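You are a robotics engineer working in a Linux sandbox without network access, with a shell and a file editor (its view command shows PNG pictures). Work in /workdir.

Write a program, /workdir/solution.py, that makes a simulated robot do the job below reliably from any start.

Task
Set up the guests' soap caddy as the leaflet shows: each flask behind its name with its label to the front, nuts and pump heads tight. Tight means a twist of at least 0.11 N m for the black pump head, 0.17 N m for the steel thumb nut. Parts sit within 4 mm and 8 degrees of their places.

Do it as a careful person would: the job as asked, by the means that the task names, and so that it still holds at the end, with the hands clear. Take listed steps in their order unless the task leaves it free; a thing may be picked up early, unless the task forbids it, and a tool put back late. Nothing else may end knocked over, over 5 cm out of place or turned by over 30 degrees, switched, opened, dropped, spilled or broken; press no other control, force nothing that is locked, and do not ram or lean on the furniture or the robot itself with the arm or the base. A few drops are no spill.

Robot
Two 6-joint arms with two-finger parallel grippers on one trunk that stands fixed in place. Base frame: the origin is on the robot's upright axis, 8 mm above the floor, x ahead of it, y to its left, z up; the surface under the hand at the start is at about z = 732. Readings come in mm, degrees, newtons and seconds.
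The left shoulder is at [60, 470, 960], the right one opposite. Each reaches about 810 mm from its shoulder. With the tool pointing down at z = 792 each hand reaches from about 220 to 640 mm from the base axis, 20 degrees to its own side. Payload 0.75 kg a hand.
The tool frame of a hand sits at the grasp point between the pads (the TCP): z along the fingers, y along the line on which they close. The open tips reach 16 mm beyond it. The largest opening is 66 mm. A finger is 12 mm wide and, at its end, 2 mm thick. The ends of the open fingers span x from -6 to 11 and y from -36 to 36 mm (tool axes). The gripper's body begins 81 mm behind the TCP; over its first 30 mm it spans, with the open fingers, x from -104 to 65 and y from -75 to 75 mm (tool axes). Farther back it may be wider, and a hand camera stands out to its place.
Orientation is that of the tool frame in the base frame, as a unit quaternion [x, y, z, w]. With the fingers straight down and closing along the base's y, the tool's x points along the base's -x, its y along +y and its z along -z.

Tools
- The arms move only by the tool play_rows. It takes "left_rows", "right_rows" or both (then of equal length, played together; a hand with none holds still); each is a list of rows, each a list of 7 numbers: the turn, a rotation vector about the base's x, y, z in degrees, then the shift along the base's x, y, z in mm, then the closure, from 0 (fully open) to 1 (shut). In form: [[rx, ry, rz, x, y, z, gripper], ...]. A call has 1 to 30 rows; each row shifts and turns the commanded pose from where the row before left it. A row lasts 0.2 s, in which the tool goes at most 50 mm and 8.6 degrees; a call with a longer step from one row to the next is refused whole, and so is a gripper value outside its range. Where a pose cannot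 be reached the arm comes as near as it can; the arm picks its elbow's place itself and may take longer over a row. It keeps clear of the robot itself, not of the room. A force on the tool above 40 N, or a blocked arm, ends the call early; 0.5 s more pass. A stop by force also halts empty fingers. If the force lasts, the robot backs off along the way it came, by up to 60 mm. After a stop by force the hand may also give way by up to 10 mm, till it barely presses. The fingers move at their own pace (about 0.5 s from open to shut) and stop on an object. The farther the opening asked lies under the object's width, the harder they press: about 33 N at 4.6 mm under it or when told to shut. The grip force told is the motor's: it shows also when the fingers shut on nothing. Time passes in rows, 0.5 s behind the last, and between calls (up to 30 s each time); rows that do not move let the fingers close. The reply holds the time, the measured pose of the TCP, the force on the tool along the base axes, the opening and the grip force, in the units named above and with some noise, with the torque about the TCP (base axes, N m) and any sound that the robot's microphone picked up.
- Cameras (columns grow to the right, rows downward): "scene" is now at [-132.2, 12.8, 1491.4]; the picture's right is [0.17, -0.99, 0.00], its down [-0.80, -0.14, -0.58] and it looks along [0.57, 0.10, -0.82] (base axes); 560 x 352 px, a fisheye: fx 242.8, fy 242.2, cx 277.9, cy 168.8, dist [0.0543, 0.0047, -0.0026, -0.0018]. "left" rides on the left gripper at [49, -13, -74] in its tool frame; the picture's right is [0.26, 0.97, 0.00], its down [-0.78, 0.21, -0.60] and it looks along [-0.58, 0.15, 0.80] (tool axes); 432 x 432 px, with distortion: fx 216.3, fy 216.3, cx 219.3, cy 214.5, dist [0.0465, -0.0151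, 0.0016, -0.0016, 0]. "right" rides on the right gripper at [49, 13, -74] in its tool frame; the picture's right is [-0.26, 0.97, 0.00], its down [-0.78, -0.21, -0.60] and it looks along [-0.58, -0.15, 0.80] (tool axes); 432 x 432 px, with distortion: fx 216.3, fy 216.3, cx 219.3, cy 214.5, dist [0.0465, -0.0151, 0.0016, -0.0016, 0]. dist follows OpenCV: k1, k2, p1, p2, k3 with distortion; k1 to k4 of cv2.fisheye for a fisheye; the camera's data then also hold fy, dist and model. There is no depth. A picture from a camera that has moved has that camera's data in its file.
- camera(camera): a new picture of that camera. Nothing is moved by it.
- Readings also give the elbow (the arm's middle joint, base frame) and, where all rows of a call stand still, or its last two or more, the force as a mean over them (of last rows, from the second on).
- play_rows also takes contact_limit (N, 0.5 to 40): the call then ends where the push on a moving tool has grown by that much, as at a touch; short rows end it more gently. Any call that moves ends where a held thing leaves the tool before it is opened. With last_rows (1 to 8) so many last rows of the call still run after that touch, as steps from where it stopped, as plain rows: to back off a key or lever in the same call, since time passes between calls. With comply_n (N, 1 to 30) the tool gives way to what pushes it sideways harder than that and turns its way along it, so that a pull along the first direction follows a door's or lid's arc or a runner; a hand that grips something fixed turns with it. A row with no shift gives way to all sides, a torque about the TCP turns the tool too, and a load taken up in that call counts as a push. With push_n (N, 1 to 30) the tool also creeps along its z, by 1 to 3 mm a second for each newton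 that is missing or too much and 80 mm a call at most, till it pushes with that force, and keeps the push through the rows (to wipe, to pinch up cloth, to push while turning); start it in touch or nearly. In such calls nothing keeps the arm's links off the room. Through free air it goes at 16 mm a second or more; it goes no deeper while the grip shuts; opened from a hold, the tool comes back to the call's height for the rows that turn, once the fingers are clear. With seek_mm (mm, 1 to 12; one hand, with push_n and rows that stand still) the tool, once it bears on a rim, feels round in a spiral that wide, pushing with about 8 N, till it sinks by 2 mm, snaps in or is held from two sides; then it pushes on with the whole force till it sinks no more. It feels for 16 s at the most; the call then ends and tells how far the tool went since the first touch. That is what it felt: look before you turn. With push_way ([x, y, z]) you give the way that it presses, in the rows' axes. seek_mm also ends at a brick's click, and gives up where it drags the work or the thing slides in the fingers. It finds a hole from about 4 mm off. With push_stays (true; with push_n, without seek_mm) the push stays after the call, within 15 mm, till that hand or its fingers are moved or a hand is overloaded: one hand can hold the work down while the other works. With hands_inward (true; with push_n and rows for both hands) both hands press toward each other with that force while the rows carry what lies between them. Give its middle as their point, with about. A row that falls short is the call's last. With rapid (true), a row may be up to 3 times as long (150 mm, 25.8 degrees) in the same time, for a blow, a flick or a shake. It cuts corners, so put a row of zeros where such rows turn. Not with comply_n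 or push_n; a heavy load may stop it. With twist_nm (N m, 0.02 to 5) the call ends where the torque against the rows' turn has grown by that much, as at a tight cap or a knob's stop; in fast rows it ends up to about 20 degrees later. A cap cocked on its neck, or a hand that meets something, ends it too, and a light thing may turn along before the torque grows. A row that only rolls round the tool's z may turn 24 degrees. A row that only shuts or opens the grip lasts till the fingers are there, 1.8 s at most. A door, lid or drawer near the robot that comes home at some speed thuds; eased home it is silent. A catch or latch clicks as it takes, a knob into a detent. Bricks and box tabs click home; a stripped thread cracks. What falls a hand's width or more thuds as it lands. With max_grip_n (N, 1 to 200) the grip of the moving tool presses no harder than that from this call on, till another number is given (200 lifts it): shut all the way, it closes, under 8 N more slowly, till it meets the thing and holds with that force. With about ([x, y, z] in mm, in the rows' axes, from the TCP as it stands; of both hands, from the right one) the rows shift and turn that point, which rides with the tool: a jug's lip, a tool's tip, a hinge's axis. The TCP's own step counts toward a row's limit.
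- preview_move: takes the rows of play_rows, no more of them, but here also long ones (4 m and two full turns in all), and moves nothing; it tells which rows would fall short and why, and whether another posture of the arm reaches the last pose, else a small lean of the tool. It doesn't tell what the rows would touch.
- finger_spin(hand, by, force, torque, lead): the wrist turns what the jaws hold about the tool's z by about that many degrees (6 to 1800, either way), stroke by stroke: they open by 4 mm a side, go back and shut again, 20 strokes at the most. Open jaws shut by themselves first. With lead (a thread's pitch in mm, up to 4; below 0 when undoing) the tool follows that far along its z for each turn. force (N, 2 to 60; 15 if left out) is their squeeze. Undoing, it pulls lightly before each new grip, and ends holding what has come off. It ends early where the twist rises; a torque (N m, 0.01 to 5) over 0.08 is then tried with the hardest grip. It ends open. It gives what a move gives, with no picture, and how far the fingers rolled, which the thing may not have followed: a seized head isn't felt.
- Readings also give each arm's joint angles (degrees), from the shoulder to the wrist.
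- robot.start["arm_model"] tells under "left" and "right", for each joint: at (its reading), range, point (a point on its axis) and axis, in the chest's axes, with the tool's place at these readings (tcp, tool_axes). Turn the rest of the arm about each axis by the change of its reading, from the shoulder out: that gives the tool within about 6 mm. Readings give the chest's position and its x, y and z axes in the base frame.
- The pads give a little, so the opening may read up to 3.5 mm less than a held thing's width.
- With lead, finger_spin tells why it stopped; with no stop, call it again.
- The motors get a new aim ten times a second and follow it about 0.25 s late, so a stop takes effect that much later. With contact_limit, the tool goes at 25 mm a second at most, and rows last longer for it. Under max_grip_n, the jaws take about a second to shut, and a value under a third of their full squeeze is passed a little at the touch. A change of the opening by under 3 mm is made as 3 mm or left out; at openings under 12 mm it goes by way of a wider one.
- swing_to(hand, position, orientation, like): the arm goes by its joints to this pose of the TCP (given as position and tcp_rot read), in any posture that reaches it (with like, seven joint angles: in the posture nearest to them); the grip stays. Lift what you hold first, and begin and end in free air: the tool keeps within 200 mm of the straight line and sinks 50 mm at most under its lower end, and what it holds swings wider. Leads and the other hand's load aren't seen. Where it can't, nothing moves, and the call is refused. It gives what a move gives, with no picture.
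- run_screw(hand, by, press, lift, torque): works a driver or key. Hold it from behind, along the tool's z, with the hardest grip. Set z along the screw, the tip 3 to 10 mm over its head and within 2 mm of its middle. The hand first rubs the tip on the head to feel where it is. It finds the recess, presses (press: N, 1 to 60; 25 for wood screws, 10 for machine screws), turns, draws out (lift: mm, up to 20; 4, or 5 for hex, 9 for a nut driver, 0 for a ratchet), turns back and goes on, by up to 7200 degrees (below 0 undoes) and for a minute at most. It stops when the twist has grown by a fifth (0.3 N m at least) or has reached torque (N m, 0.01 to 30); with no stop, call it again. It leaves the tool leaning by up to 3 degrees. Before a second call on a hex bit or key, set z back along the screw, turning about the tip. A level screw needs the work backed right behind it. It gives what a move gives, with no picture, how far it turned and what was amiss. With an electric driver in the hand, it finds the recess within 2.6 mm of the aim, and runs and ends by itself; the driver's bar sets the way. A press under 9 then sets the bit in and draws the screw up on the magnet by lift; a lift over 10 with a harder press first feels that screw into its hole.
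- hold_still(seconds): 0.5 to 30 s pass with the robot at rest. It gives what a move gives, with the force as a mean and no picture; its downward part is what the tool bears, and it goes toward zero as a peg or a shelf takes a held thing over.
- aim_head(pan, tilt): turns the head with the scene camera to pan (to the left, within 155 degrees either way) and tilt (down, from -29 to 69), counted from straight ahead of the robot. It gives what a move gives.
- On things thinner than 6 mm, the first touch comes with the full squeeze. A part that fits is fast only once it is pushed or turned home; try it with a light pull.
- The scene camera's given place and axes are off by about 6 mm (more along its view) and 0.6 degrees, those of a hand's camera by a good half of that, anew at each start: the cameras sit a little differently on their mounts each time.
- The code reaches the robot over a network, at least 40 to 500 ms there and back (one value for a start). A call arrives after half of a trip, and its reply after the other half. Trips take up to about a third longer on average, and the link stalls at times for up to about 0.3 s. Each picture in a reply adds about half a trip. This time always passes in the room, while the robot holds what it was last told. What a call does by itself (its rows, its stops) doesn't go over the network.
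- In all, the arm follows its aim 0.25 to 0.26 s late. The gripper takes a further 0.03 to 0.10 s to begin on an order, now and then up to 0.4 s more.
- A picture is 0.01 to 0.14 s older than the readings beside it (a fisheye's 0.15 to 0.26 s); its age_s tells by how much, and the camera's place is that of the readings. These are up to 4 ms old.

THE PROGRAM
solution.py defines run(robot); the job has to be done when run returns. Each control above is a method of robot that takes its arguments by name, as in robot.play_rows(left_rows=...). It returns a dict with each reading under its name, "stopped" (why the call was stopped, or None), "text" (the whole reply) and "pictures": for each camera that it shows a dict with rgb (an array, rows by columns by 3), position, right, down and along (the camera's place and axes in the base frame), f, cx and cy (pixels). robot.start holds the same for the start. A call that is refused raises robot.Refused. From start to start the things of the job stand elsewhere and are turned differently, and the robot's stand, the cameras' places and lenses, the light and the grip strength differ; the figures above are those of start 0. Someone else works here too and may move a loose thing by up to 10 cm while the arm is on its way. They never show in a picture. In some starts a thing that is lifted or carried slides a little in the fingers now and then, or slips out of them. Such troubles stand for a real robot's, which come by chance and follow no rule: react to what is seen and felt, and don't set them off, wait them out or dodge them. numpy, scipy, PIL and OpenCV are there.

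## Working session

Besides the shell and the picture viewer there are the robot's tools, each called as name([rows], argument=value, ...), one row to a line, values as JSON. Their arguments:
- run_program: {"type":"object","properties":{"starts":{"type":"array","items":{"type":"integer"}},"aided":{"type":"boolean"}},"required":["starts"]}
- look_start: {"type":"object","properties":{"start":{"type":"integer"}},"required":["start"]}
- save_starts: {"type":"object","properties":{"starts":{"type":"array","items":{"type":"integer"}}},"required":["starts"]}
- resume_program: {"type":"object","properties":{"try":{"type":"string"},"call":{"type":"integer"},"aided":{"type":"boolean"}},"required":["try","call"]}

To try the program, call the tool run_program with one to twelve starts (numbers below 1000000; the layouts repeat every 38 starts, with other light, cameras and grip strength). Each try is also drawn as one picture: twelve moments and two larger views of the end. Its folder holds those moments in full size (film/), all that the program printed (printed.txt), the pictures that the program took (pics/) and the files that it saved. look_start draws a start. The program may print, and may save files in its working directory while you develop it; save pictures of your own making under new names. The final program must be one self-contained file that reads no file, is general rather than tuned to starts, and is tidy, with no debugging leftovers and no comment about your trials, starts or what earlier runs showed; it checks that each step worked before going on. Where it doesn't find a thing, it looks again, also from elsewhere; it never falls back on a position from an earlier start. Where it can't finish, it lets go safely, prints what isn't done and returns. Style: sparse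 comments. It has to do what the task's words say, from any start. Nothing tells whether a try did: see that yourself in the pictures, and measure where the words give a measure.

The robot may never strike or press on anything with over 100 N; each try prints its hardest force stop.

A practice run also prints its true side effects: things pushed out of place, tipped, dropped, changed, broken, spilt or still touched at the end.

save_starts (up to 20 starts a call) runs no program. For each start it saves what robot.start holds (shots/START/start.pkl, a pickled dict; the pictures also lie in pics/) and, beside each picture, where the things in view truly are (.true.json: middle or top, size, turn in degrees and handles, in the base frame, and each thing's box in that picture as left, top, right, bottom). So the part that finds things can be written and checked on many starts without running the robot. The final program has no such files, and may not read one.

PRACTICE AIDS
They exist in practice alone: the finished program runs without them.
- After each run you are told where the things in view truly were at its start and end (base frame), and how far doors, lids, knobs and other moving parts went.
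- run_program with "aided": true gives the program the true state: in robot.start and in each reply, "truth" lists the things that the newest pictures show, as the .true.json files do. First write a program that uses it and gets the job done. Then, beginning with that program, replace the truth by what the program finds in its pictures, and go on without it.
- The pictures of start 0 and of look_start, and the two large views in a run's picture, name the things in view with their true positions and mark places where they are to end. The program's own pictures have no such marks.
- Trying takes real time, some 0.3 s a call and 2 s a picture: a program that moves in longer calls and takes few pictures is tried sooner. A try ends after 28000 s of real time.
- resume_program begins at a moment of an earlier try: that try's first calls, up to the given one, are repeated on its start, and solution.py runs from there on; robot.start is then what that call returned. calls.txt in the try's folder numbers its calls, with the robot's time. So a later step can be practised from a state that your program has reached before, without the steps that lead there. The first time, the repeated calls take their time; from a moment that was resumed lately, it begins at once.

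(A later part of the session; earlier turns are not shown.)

View /workdir/pics/m.png

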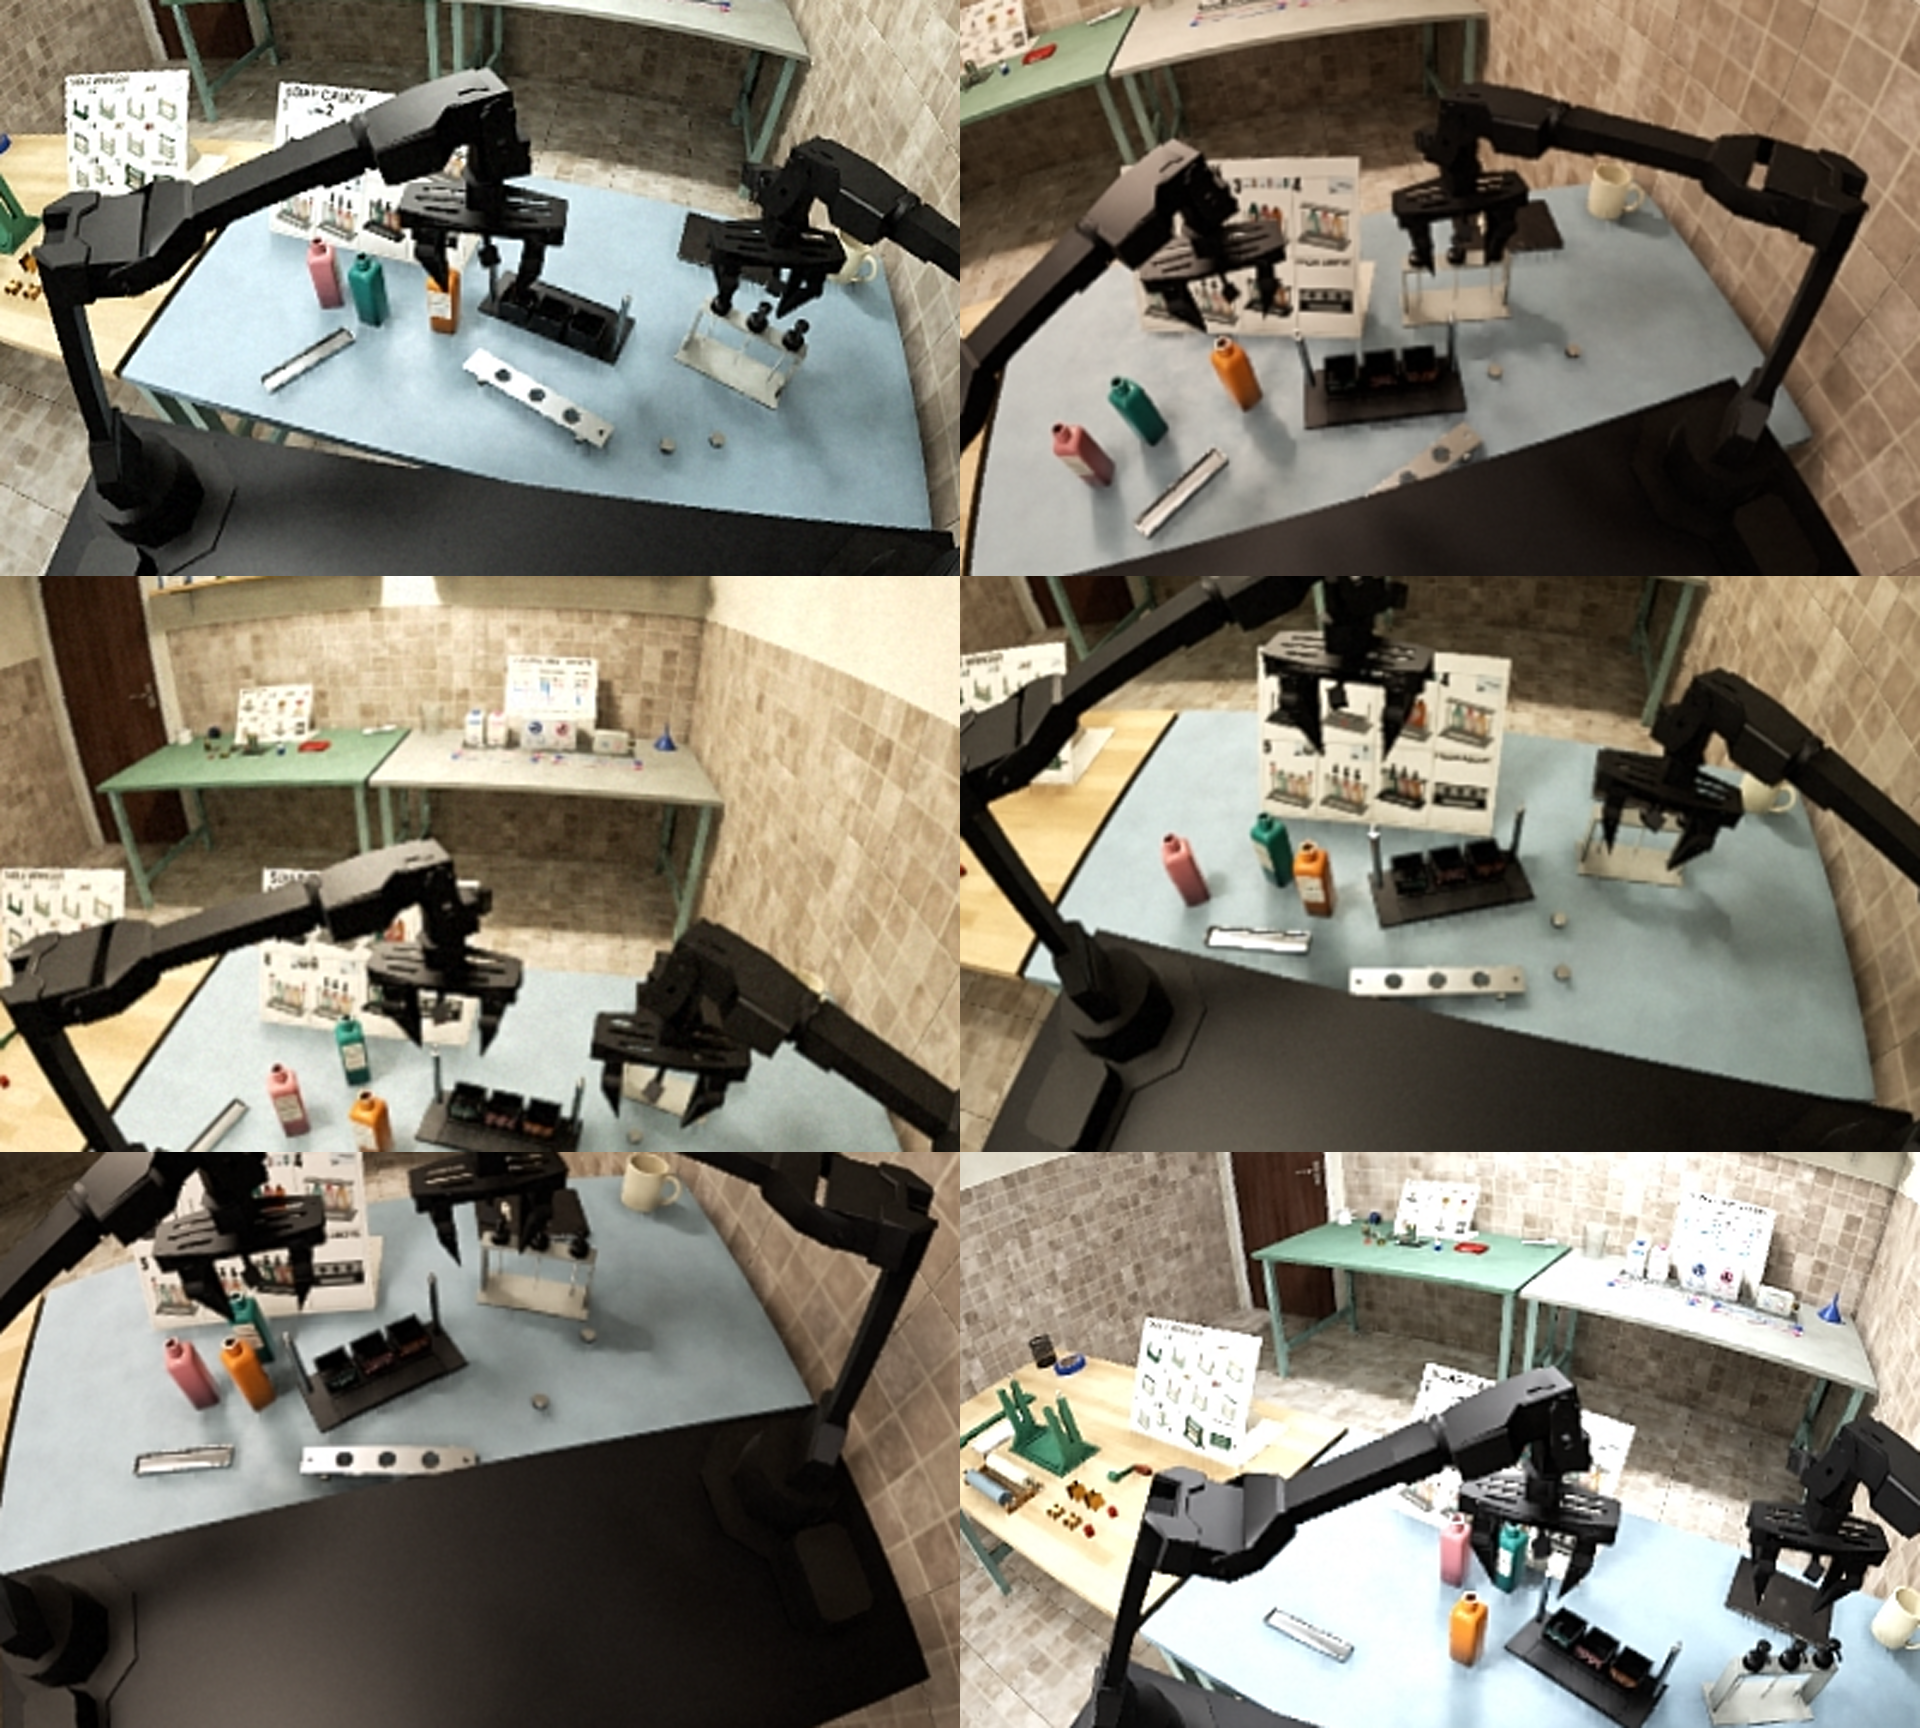

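look_start(start=6)

```text
time: 0.0
left_position: [335.7, 113.9, 998.2]
left_tcp_rot: [0.001, 1.0, 0.004, -0.002]
left_wrist_force: [-0.7, 0.3, 0.1]
left_torque: [0.01, 0.01, -0.01]
left_grip_width: 65.9
left_grip_force: 0.1
left_joint angles: [52.3, 18.9, 0.0, 76.2, -0.1, 85.5, 52.2]
left_elbow: [154.0, 348.9, 1225.0]
right_position: [309.6, -170.4, 1055.6]
right_tcp_rot: [0.0, 1.0, -0.004, -0.005]
right_wrist_force: [0.3, 0.5, 0.0]
right_torque: [-0.04, 0.03, -0.03]
right_grip_width: 65.9
right_grip_force: 0.0
right_joint angles: [50.1, 6.5, 0.0, 82.8, 0.2, 91.6, 50.0]
right_elbow: [118.9, -398.9, 1251.0]
chest position: [-0.1, -0.0, 959.9]
chest axes: [[1.0, -0.0004, 0.0], [0.0004, 1.0, 0.0], [0.0, 0.0, 1.0]]
head pan, tilt: [5.7, 52.2]
pictures: runs/003_start6/pics/000_scene.png, runs/003_start6/pics/000_right.png, runs/003_start6/pics/000_left.png
```

```bash
cd /workdir && python3 - <<'E'
import json
for s in [6,15,17,32,35,37]:
    T={}
    for c in ['scene','left','right']:
        for t in json.load(open(f'shots/{s}/pics/000_{c}.true.json'))['things']:
            if 'pump' in t['name'] or 'stand' in t['name']: T[(t['name'],tuple(t['centre']))]=t
    print(s)
    for t in T.values(): print('  ',t)
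import cv2,numpy as np
ims=[cv2.resize(cv2.imread(f'shots/{s}/pics/000_right.png')[::-1,::-1],None,fx=1.5,fy=1.5,interpolation=cv2.INTER_CUBIC) for s in [6,15,17,32,35,37]]
cv2.imwrite('pics/m.png',np.vstack([np.hstack(ims[i:i+3]) for i in (0,3)]))
E
```

```text
6
   {'name': 'black pump head', 'centre': [498.0, -249.0, 823.0], 'size': [32.0, 46.0, 146.0], 'yaw': -71.0, 'tilt': 0, 'foot_top_z': [750.0, 896.0], 'box': [190, 196, 214, 253]}
   {'name': 'black pump head', 'centre': [518.0, -307.0, 823.0], 'size': [32.0, 46.0, 146.0], 'yaw': -71.0, 'tilt': 0, 'foot_top_z': [750.0, 896.0], 'box': [158, 206, 186, 263]}
   {'name': 'black pump head', 'centre': [536.0, -393.0, 754.0], 'size': [32.0, 46.0, 146.0], 'yaw': -100.0, 'tilt': 99, 'foot_top_z': [721.0, 788.0], 'box': [124, 185, 164, 233]}
   {'name': 'grey drying stand', 'centre': [525.0, -305.0, 791.0], 'size': [190.0, 80.0, 114.0], 'yaw': -71.0, 'tilt': 0, 'foot_top_z': [734.0, 848.0], 'box': [146, 171, 233, 256]}
15
   {'name': 'black pump head', 'centre': [568.0, -254.0, 827.0], 'size': [32.0, 46.0, 146.0], 'yaw': -47.0, 'tilt': 0, 'foot_top_z': [754.0, 900.0]}
   {'name': 'black pump head', 'centre': [610.0, -299.0, 827.0], 'size': [32.0, 46.0, 146.0], 'yaw': -47.0, 'tilt': 0, 'foot_top_z': [754.0, 900.0]}
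   {'name': 'black pump head', 'centre': [643.0, -356.0, 762.0], 'size': [32.0, 46.0, 146.0], 'yaw': -172.0, 'tilt': 99, 'foot_top_z': [730.0, 795.0]}
17
   {'name': 'black pump head', 'centre': [555.0, -199.0, 832.0], 'size': [32.0, 46.0, 146.0], 'yaw': -94.0, 'tilt': 0, 'foot_top_z': [759.0, 905.0], 'box': [202, 215, 220, 273]}
   {'name': 'black pump head', 'centre': [550.0, -261.0, 832.0], 'size': [32.0, 46.0, 146.0], 'yaw': -94.0, 'tilt': 0, 'foot_top_z': [759.0, 905.0], 'box': [167, 217, 187, 276]}
   {'name': 'black pump head', 'centre': [517.0, -328.0, 769.0], 'size': [32.0, 46.0, 146.0], 'yaw': 114.0, 'tilt': 99, 'foot_top_z': [736.0, 803.0], 'box': [109, 203, 184, 226]}
   {'name': 'grey drying stand', 'centre': [557.0, -262.0, 800.0], 'size': [190.0, 80.0, 114.0], 'yaw': -94.0, 'tilt': 0, 'foot_top_z': [743.0, 857.0], 'box': [145, 195, 230, 259]}
32
   {'name': 'black pump head', 'centre': [576.0, -110.0, 822.0], 'size': [32.0, 46.0, 146.0], 'yaw': -86.0, 'tilt': 0, 'foot_top_z': [749.0, 895.0], 'box': [257, 243, 282, 318]}
   {'name': 'black pump head', 'centre': [580.0, -172.0, 822.0], 'size': [32.0, 46.0, 146.0], 'yaw': -86.0, 'tilt': 0, 'foot_top_z': [749.0, 895.0], 'box': [220, 251, 241, 325]}
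   {'name': 'black pump head', 'centre': [569.0, -258.0, 746.0], 'size': [32.0, 46.0, 146.0], 'yaw': -88.0, 'tilt': 90, 'foot_top_z': [722.0, 770.0], 'box': [163, 222, 201, 277]}
   {'name': 'grey drying stand', 'centre': [588.0, -172.0, 790.0], 'size': [190.0, 80.0, 114.0], 'yaw': -86.0, 'tilt': 0, 'foot_top_z': [733.0, 847.0], 'box': [176, 220, 287, 309]}
35
   {'name': 'black pump head', 'centre': [387.0, -236.0, 828.0], 'size': [32.0, 46.0, 146.0], 'yaw': -123.0, 'tilt': 0, 'foot_top_z': [755.0, 901.0], 'box': [163, 156, 186, 200]}
   {'name': 'black pump head', 'centre': [331.0, -277.0, 765.0], 'size': [32.0, 46.0, 146.0], 'yaw': 73.0, 'tilt': 99, 'foot_top_z': [732.0, 798.0], 'box': [119, 82, 182, 164]}
   {'name': 'black pump head', 'centre': [320.0, -340.0, 828.0], 'size': [32.0, 46.0, 146.0], 'yaw': -123.0, 'tilt': 0, 'foot_top_z': [755.0, 901.0], 'box': [58, 128, 117, 166]}
   {'name': 'grey drying stand', 'centre': [360.0, -292.0, 796.0], 'size': [190.0, 80.0, 114.0], 'yaw': -123.0, 'tilt': 0, 'foot_top_z': [739.0, 853.0], 'box': [64, 95, 208, 193]}
37
   {'name': 'black pump head', 'centre': [514.0, -296.0, 831.0], 'size': [32.0, 46.0, 146.0], 'yaw': -95.0, 'tilt': 0, 'foot_top_z': [758.0, 904.0], 'box': [197, 216, 214, 264]}
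   {'name': 'black pump head', 'centre': [479.0, -371.0, 765.0], 'size': [32.0, 46.0, 146.0], 'yaw': -178.0, 'tilt': 102, 'foot_top_z': [728.0, 803.0], 'box': [157, 182, 200, 233]}
   {'name': 'black pump head', 'centre': [504.0, -420.0, 831.0], 'size': [32.0, 46.0, 146.0], 'yaw': -95.0, 'tilt': 0, 'foot_top_z': [758.0, 904.0], 'box': [151, 222, 160, 259]}
   {'name': 'grey drying stand', 'centre': [516.0, -359.0, 799.0], 'size': [190.0, 80.0, 114.0], 'yaw': -95.0, 'tilt': 0, 'foot_top_z': [742.0, 856.0], 'box': [153, 199, 223, 255]}
```

View /workdir/pics/m.png

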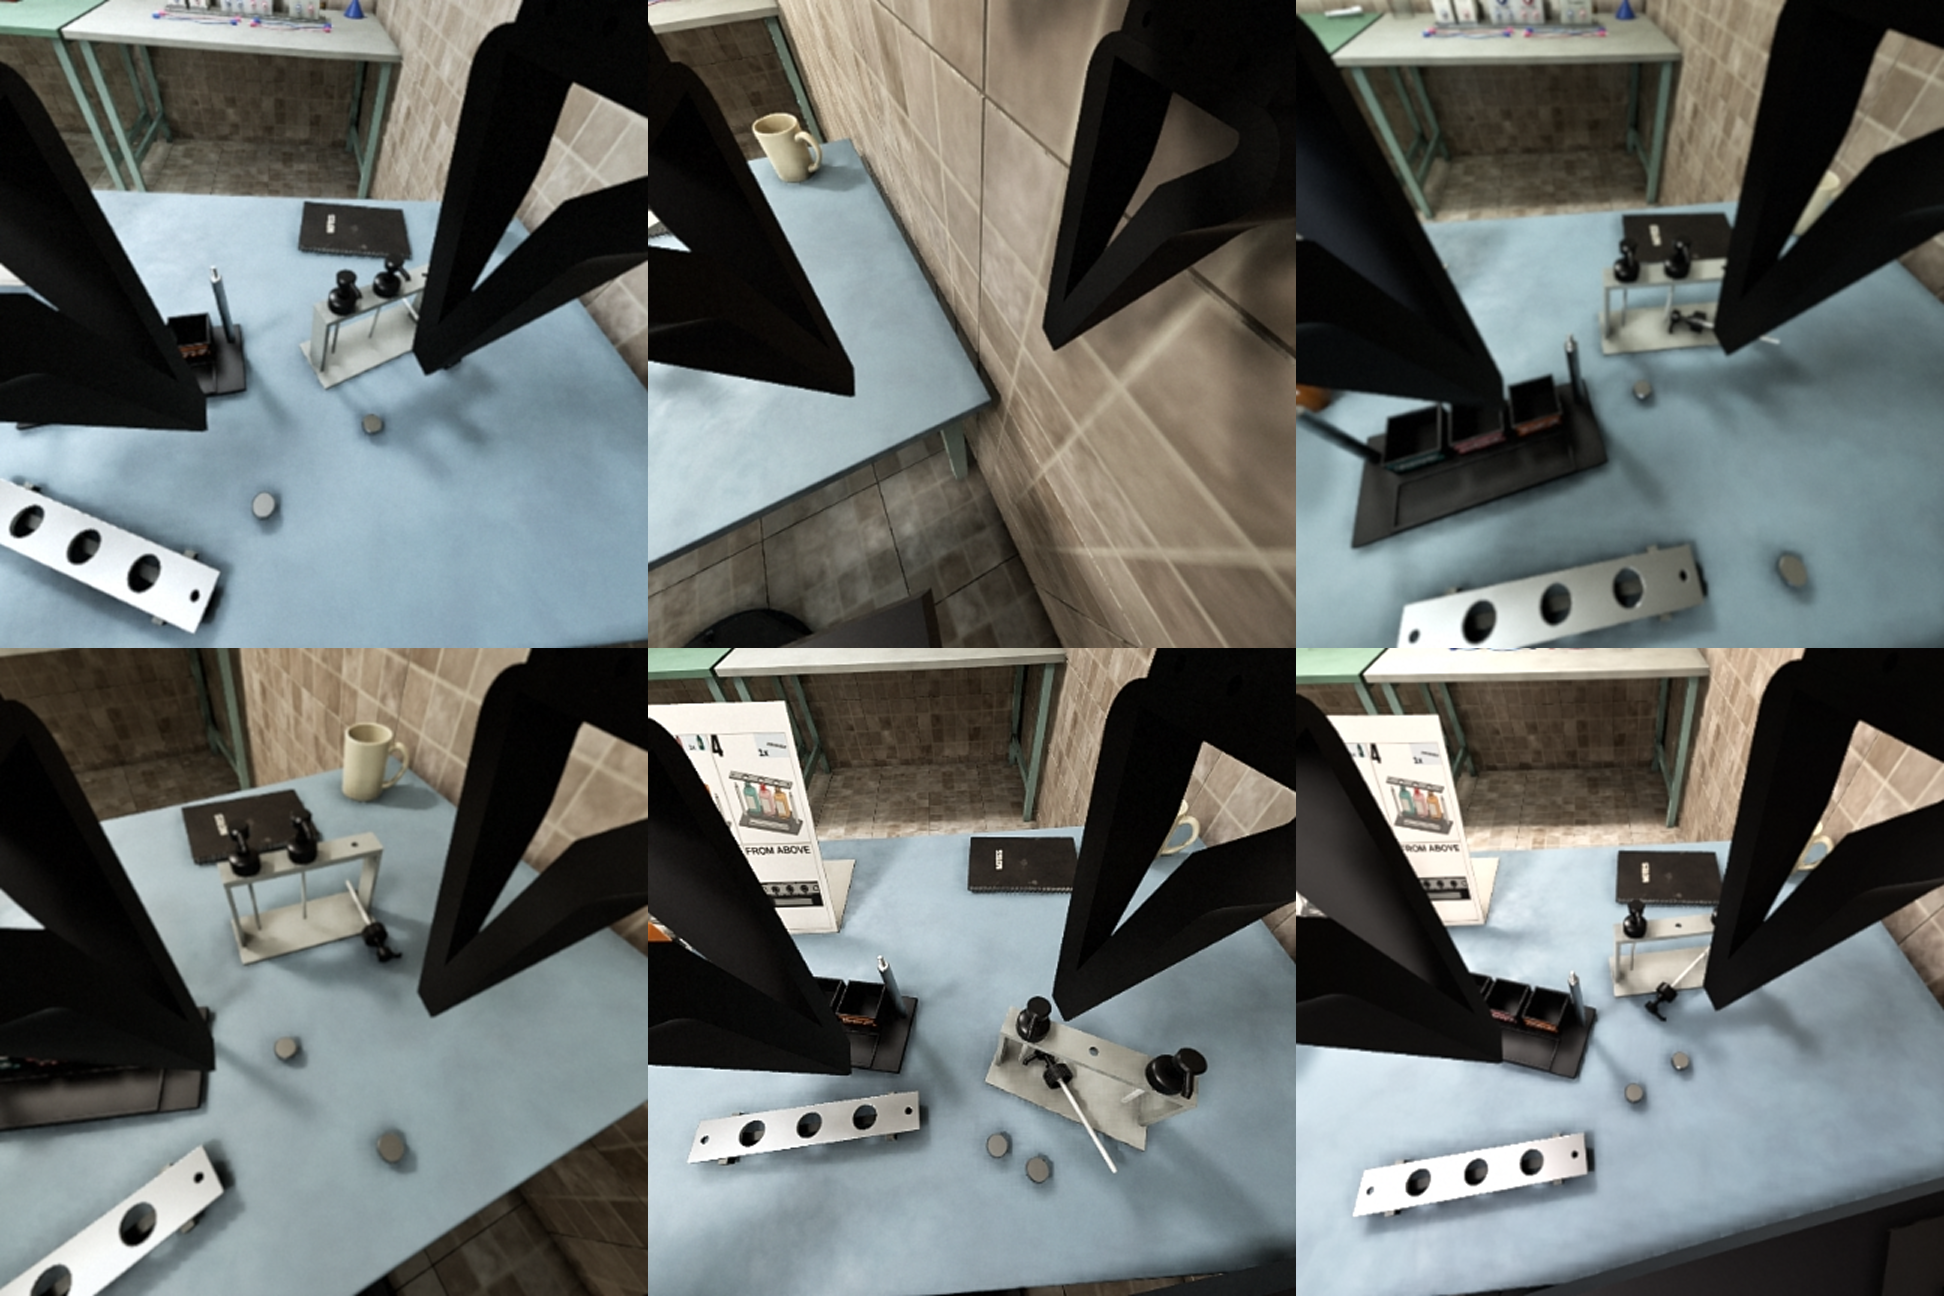

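```bash
cd /workdir && cat > solution.py <<'E'
import numpy as np, os, sys, time, pickle
from scipy.spatial.transform import Rotation as Rot
DOWN=np.diag([-1.,1,-1])
def Rz(a): return Rot.from_euler('z',a,degrees=True).as_matrix()
def Ry(a): return Rot.from_euler('y',a,degrees=True).as_matrix()
def run(robot):
    print(os.getcwd(), os.listdir('.'), sys.version, os.cpu_count())
    print([m for m in dir(robot) if not m.startswith('_')])
    r=robot.start
    print(r.keys())
    cmd={h:[np.array(r[h+'_position']),Rot.from_quat(r[h+'_tcp_rot']).as_matrix()] for h in('left','right')}
    def move(h,p,R,g=0):
        p0,R0=cmd[h]; p=np.array(p,float)
        rv=Rot.from_matrix(R@R0.T).as_rotvec(degrees=True)
        n=int(max(np.linalg.norm(p-p0)/30,np.linalg.norm(rv)/8))+1
        t=time.time()
        r=robot.play_rows(**{h+'_rows':[[*(rv/n),*((p-p0)/n),g]]*n})
        cmd[h]=[p,R]
        print(h,p,'->',r[h+'_position'],Rot.from_matrix(Rot.from_quat(r[h+'_tcp_rot']).as_matrix()@R.T).as_rotvec(degrees=True).round(2),r['stopped'],list(r['pictures']),time.time()-t)
        return r
    c=np.array([675,52,863.]); Y=Rz(-112+90)
    r=move('left',[349,60,1100],Y@Ry(-35)@DOWN)
    print(r['text']); print(r.keys())
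    for y,z,x in [(0,60,-200),(140,80,-80),(40,80,-80),(-60,80,-80),(-160,80,-80),(-160,20,-110),(-60,20,-110),(40,20,-110),(140,20,-110)]:
        if x==-200: z=120
        r=move('left',c+Y@[x,y,z],Y@Ry(-35 if z>30 else -10)@DOWN)
        t=time.time()
        r=robot.camera(camera='left')
        print(time.time()-t)
    print(r['text']); print(r.keys())
    r=move('left',[349,160,1100],DOWN)
E
```

```text
(no output)
```

run_program(starts=[1], aided=true)

```text
start 1: the program ran to its end; ended at 22 s after 20 calls; force stops 0; side effects: none; picture: runs/004_start1/film.png
truly, at the start (base frame, mm): black bottle caddy middle [388.0, -113.0, 803.0], turned -101.0 degrees; steel drip dish middle [308.0, 226.0, 737.0], turned -57.0 degrees; teal shampoo flask middle [434.0, 266.0, 801.0], turned 44.0 degrees; pink conditioner flask middle [381.0, 361.0, 801.0], turned -102.0 degrees; orange shower gel flask middle [450.0, 102.0, 801.0], turned 33.0 degrees; silver lock plate middle [221.0, -102.0, 747.0], turned -68.0 degrees; steel thumb nut middle [363.0, -293.0, 738.0], turned -73.0 degrees; steel thumb nut middle [361.0, -434.0, 738.0], turned 162.0 degrees; black pump head middle [533.0, -221.0, 819.0], turned -102.0 degrees; black pump head middle [520.0, -282.0, 819.0], turned -102.0 degrees; black pump head middle [507.0, -343.0, 819.0], turned -102.0 degrees; grey drying stand middle [527.0, -284.0, 787.0], turned -102.0 degrees; grey plate rest middle [221.0, -102.0, 737.0], turned -68.0 degrees; soap caddy leaflet middle [675.0, 52.0, 863.0], turned -112.0 degrees
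truly, at the end (base frame, mm): black bottle caddy middle [388.0, -113.0, 803.0], turned -101.0 degrees; steel drip dish middle [308.0, 226.0, 737.0], turned -57.0 degrees; teal shampoo flask middle [434.0, 266.0, 801.0], turned 44.0 degrees; pink conditioner flask middle [381.0, 361.0, 801.0], turned -102.0 degrees; orange shower gel flask middle [450.0, 102.0, 801.0], turned 33.0 degrees; silver lock plate middle [221.0, -102.0, 747.0], turned -68.0 degrees; steel thumb nut middle [363.0, -293.0, 738.0], turned -73.0 degrees; steel thumb nut middle [361.0, -434.0, 738.0], turned 162.0 degrees; black pump head middle [533.0, -221.0, 819.0], turned -102.0 degrees; black pump head middle [520.0, -282.0, 819.0], turned -102.0 degrees; black pump head middle [507.0, -343.0, 819.0], turned -102.0 degrees; grey drying stand middle [527.0, -284.0, 787.0], turned -102.0 degrees; grey plate rest middle [221.0, -102.0, 737.0], turned -68.0 degrees
, 0.07]
left_grip_width: 66.1
left_grip_force: 0.0
left_joint angles: [63.1, 11.6, 0.0, 75.6, -23.1, 68.3, 45.0]
left_elbow: [114.1, 364.0, 1242.1]
right_position: [355.9, -219.4, 1014.5]
right_tcp_rot: [0.0, 1.0, -0.004, -0.005]
right_wrist_force: [-1.3, -0.1, -0.2]
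right_torque: [-0.05, -0.04, -0.02]
right_grip_width: 66.1
right_grip_force: 0.1
right_joint angles: [40.3, 6.5, 0.0, 90.6, 0.0, 83.7, 40.2]
right_elbow: [131.1, -410.0, 1251.2]
left joints allow a turn about the tool's z of: [220.0, -130.0]
chest position: [-0.1, 0.1, 960.0]
chest axes: [[1.0, 0.0, 0.0], [0.0, 1.0, 0.0], [0.0, 0.0, 1.0]]
head pan, tilt: [-18.9, 54.5]
dict_keys(['stopped', 'text', 'time', 'left_position', 'left_tcp_rot', 'left_wrist_force', 'left_torque', 'left_grip_width', 'left_grip_force', 'left_joint angles', 'left_elbow', 'right_position', 'right_tcp_rot', 'right_wrist_force', 'right_torque', 'right_grip_width', 'right_grip_force', 'right_joint angles', 'right_elbow', "left joints allow a turn about the tool's z of", 'chest position', 'chest axes', 'head pan, tilt', 'truth', 'pictures'])
left [489.56322909 126.92131868 983.        ] -> [488.2, 126.2, 990.5] [-0.88  0.04 -0.53] None [] 0.9295742511749268
0.5193648338317871
left [653.27021471 211.77426711 943.        ] -> [650.3, 212.2, 945.5] [-0.6   0.72 -0.6 ] None [] 0.9964730739593506
0.6882908344268799
left [615.80955537 119.05588166 943.        ] -> [614.4, 121.9, 943.9] [-0.55  0.82 -0.71] None [] 0.7099332809448242
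0.4879913330078125
left [578.34889603  26.3374962  943.        ] -> [578.3, 28.5, 943.2] [-0.32  0.67 -0.75] None [] 0.6924350261688232
0.41108107566833496
left [540.88823669 -66.38088926 943.        ] -> [566.6, -2.8, 943.2] [-0.47  0.66 -0.69] None [] 0.5485916137695312
0.5260581970214844
left [513.07272105 -55.14269145 883.        ] -> [565.3, -2.1, 941.8] [ -9.76 -22.    -0.37] None [] 0.43084001541137695
0.3656959533691406
left [550.53338039  37.575694   883.        ] -> [598.1, 89.5, 916.8] [ -8.58 -20.27  -0.45] None [] 0.677729606628418
0.3684227466583252
left [587.99403973 130.29407946 883.        ] -> [636.4, 181.4, 915.8] [ -9.11 -19.94  -0.39] None [] 0.6850540637969971
0.5819005966186523
left [625.45469908 223.01246492 883.        ] -> [672.6, 274.1, 923.3] [ -9.61 -20.07  -0.32] None [] 0.6480121612548828
0.43325233459472656
taken
dict_keys(['stopped', 'text', 'taken', 'truth', 'pictures'])
left [ 349.  160. 1100.] -> [405.0, 207.5, 1147.7] [  0.46 -22.84  -0.81] None [] 1.3171501159667969
```

```bash
cd /workdir && ls -R runs/004_start1 | head -70; head -c 3000 runs/004_start1/printed.txt; cat runs/004_start1/calls.txt | cut -c1-300; python3 - <<'E'
import cv2,numpy as np,glob
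fs=sorted(glob.glob('runs/004_start1/pics/*left.png'))[1:]
ims=[cv2.resize(cv2.imread(f)[::-1,::-1],None,fx=1.5,fy=1.5,interpolation=cv2.INTER_CUBIC) for f in fs]
cv2.imwrite('pics/m.png',np.vstack([np.hstack(ims[i:i+3]) for i in (0,3,6)]))
E
```

```text
runs/004_start1:
calls.txt
film
film.png
pics
printed.txt
solution.py

runs/004_start1/film:
00_0s.png
01_0s.png
02_7s.png
03_7s.png
04_12s.png
05_12s.png
06_17s.png
07_17s.png
08_22s.png
09_22s.png
10_22s.png
11_22s.png

runs/004_start1/pics:
000_left.json
000_left.png
000_right.json
000_right.png
000_scene.json
000_scene.png
003_left.json
003_left.png
006_left.json
006_left.png
008_left.json
008_left.png
010_left.json
010_left.png
013_left.json
013_left.png
015_left.json
015_left.png
017_left.json
017_left.png
020_left.json
020_left.png
022_left.json
022_left.png
/workdir/runs/004_start1 ['.link', 'solution.py', 'printed.txt', 'pics'] 3.13.15 (main, Aug  5 2026, 12:25:43) [GCC 15.3.0] 2
['Refused', 'start']
dict_keys(['stopped', 'text', 'time', 'left_position', 'left_tcp_rot', 'left_wrist_force', 'left_torque', 'left_grip_width', 'left_grip_force', 'left_joint angles', 'left_elbow', 'right_position', 'right_tcp_rot', 'right_wrist_force', 'right_torque', 'right_grip_width', 'right_grip_force', 'right_joint angles', 'right_elbow', 'chest position', 'chest axes', 'head pan, tilt', 'truth', 'pictures', 'arm_model'])
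left [ 349.   60. 1100.] -> [351.4, 56.5, 1089.5] [0.78 1.34 0.04] None [] 0.885850191116333
time: 1.9
left_position: [351.4, 56.5, 1089.5]
left_tcp_rot: [0.183, 0.94, -0.053, 0.283]
left_wrist_force: [3.6, -8.6, 3.0]
left_torque: [0.07, 0.12, 0.07]
left_grip_width: 66.1
left_grip_force: 0.0
left_joint angles: [63.1, 11.6, 0.0, 75.6, -23.1, 68.3, 45.0]
left_elbow: [114.1, 364.0, 1242.1]
right_position: [355.9, -219.4, 1014.5]
right_tcp_rot: [0.0, 1.0, -0.004, -0.005]
right_wrist_force: [-1.3, -0.1, -0.2]
right_torque: [-0.05, -0.04, -0.02]
right_grip_width: 66.1
right_grip_force: 0.1
right_joint angles: [40.3, 6.5, 0.0, 90.6, 0.0, 83.7, 40.2]
right_elbow: [131.1, -410.0, 1251.2]
left joints allow a turn about the tool's z of: [220.0, -130.0]
chest position: [-0.1, 0.1, 960.0]
chest axes: [[1.0, 0.0, 0.0], [0.0, 1.0, 0.0], [0.0, 0.0, 1.0]]
head pan, tilt: [-18.9, 54.5]
dict_keys(['stopped', 'text', 'time', 'left_position', 'left_tcp_rot', 'left_wrist_force', 'left_torque', 'left_grip_width', 'left_grip_force', 'left_joint angles', 'left_elbow', 'right_position', 'right_tcp_rot', 'right_wrist_force', 'right_torque', 'right_grip_width', 'right_grip_force', 'right_joint angles', 'right_elbow', "left joints allow a turn about the tool's z of", 'chest position', 'chest axes', 'head pan, tilt', 'truth', 'pictures'])
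left [489.56322909 126.92131868 983.        ] -> [488.2, 126.2, 990.5] [-0.88  0.04 -0.53] None [] 0.9295742511749268
0.5193648338317871
left [653.27021471 211.77426711 943.        ] -> [650.3, 212.2, 945.5] [-0.6   0.72 -0.6 ] None [] 0.9964730739593506
0.6882908344268799
left [615.80955537 119.05588166 943.        ] -> [614.4, 121.9, 943.9] [-0.55  0.82 -0.71] None [] 0.7099332809448242
0.4879913330078125
left [578.34889603  26.3374962  943.        ] -> [578.3, 28.5, 943.2] [-0.32  0.67 -0.75] None [] 0.6924350261688232
0.41108107566833496
left [540.88823669 -66.38088926 943.        ] -> [566.6, -2.8, 943.2] [-0.47  0.66 -0.69] None [] 0.5485916137695312
0.5260581970214844
left [513.07272105 -55.14269145 883.        ] -> [565.3, -2.1, 941.8] [ -9.76 -22.    -0.37] None [] 0.43084001541137695
0.3656959533691406
left [550.53338039  37.575694   883.        ] -> [598.1, 89.5, 916.8] [ -8.58 -20.27  -0.45] None [] 0.677729606628418
0.3684227466583252
left [587.99403973 130.29407946 883.        ] -> [636.4, 181.4, 915.8] [ -9.11 -19.94  -0.39] None [] 0.6850540637969971
0.5819005966186523
left [61 1.9 s play_rows
2 4.0 s play_rows
3 4.2 s camera
4 6.5 s play_rows
5 6.8 s camera
6 8.4 s play_rows
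7 8.7 s camera
8 10.3 s play_rows
9 10.6 s camera
10 11.8 s play_rows
11 12.1 s camera
12 13.1 s play_rows
13 13.3 s camera
14 15.0 s play_rows
15 15.2 s camera
16 16.9 s play_rows
17 17.1 s camera
18 18.7 s play_rows
19 18.9 s camera
20 22.2 s play_rows
```

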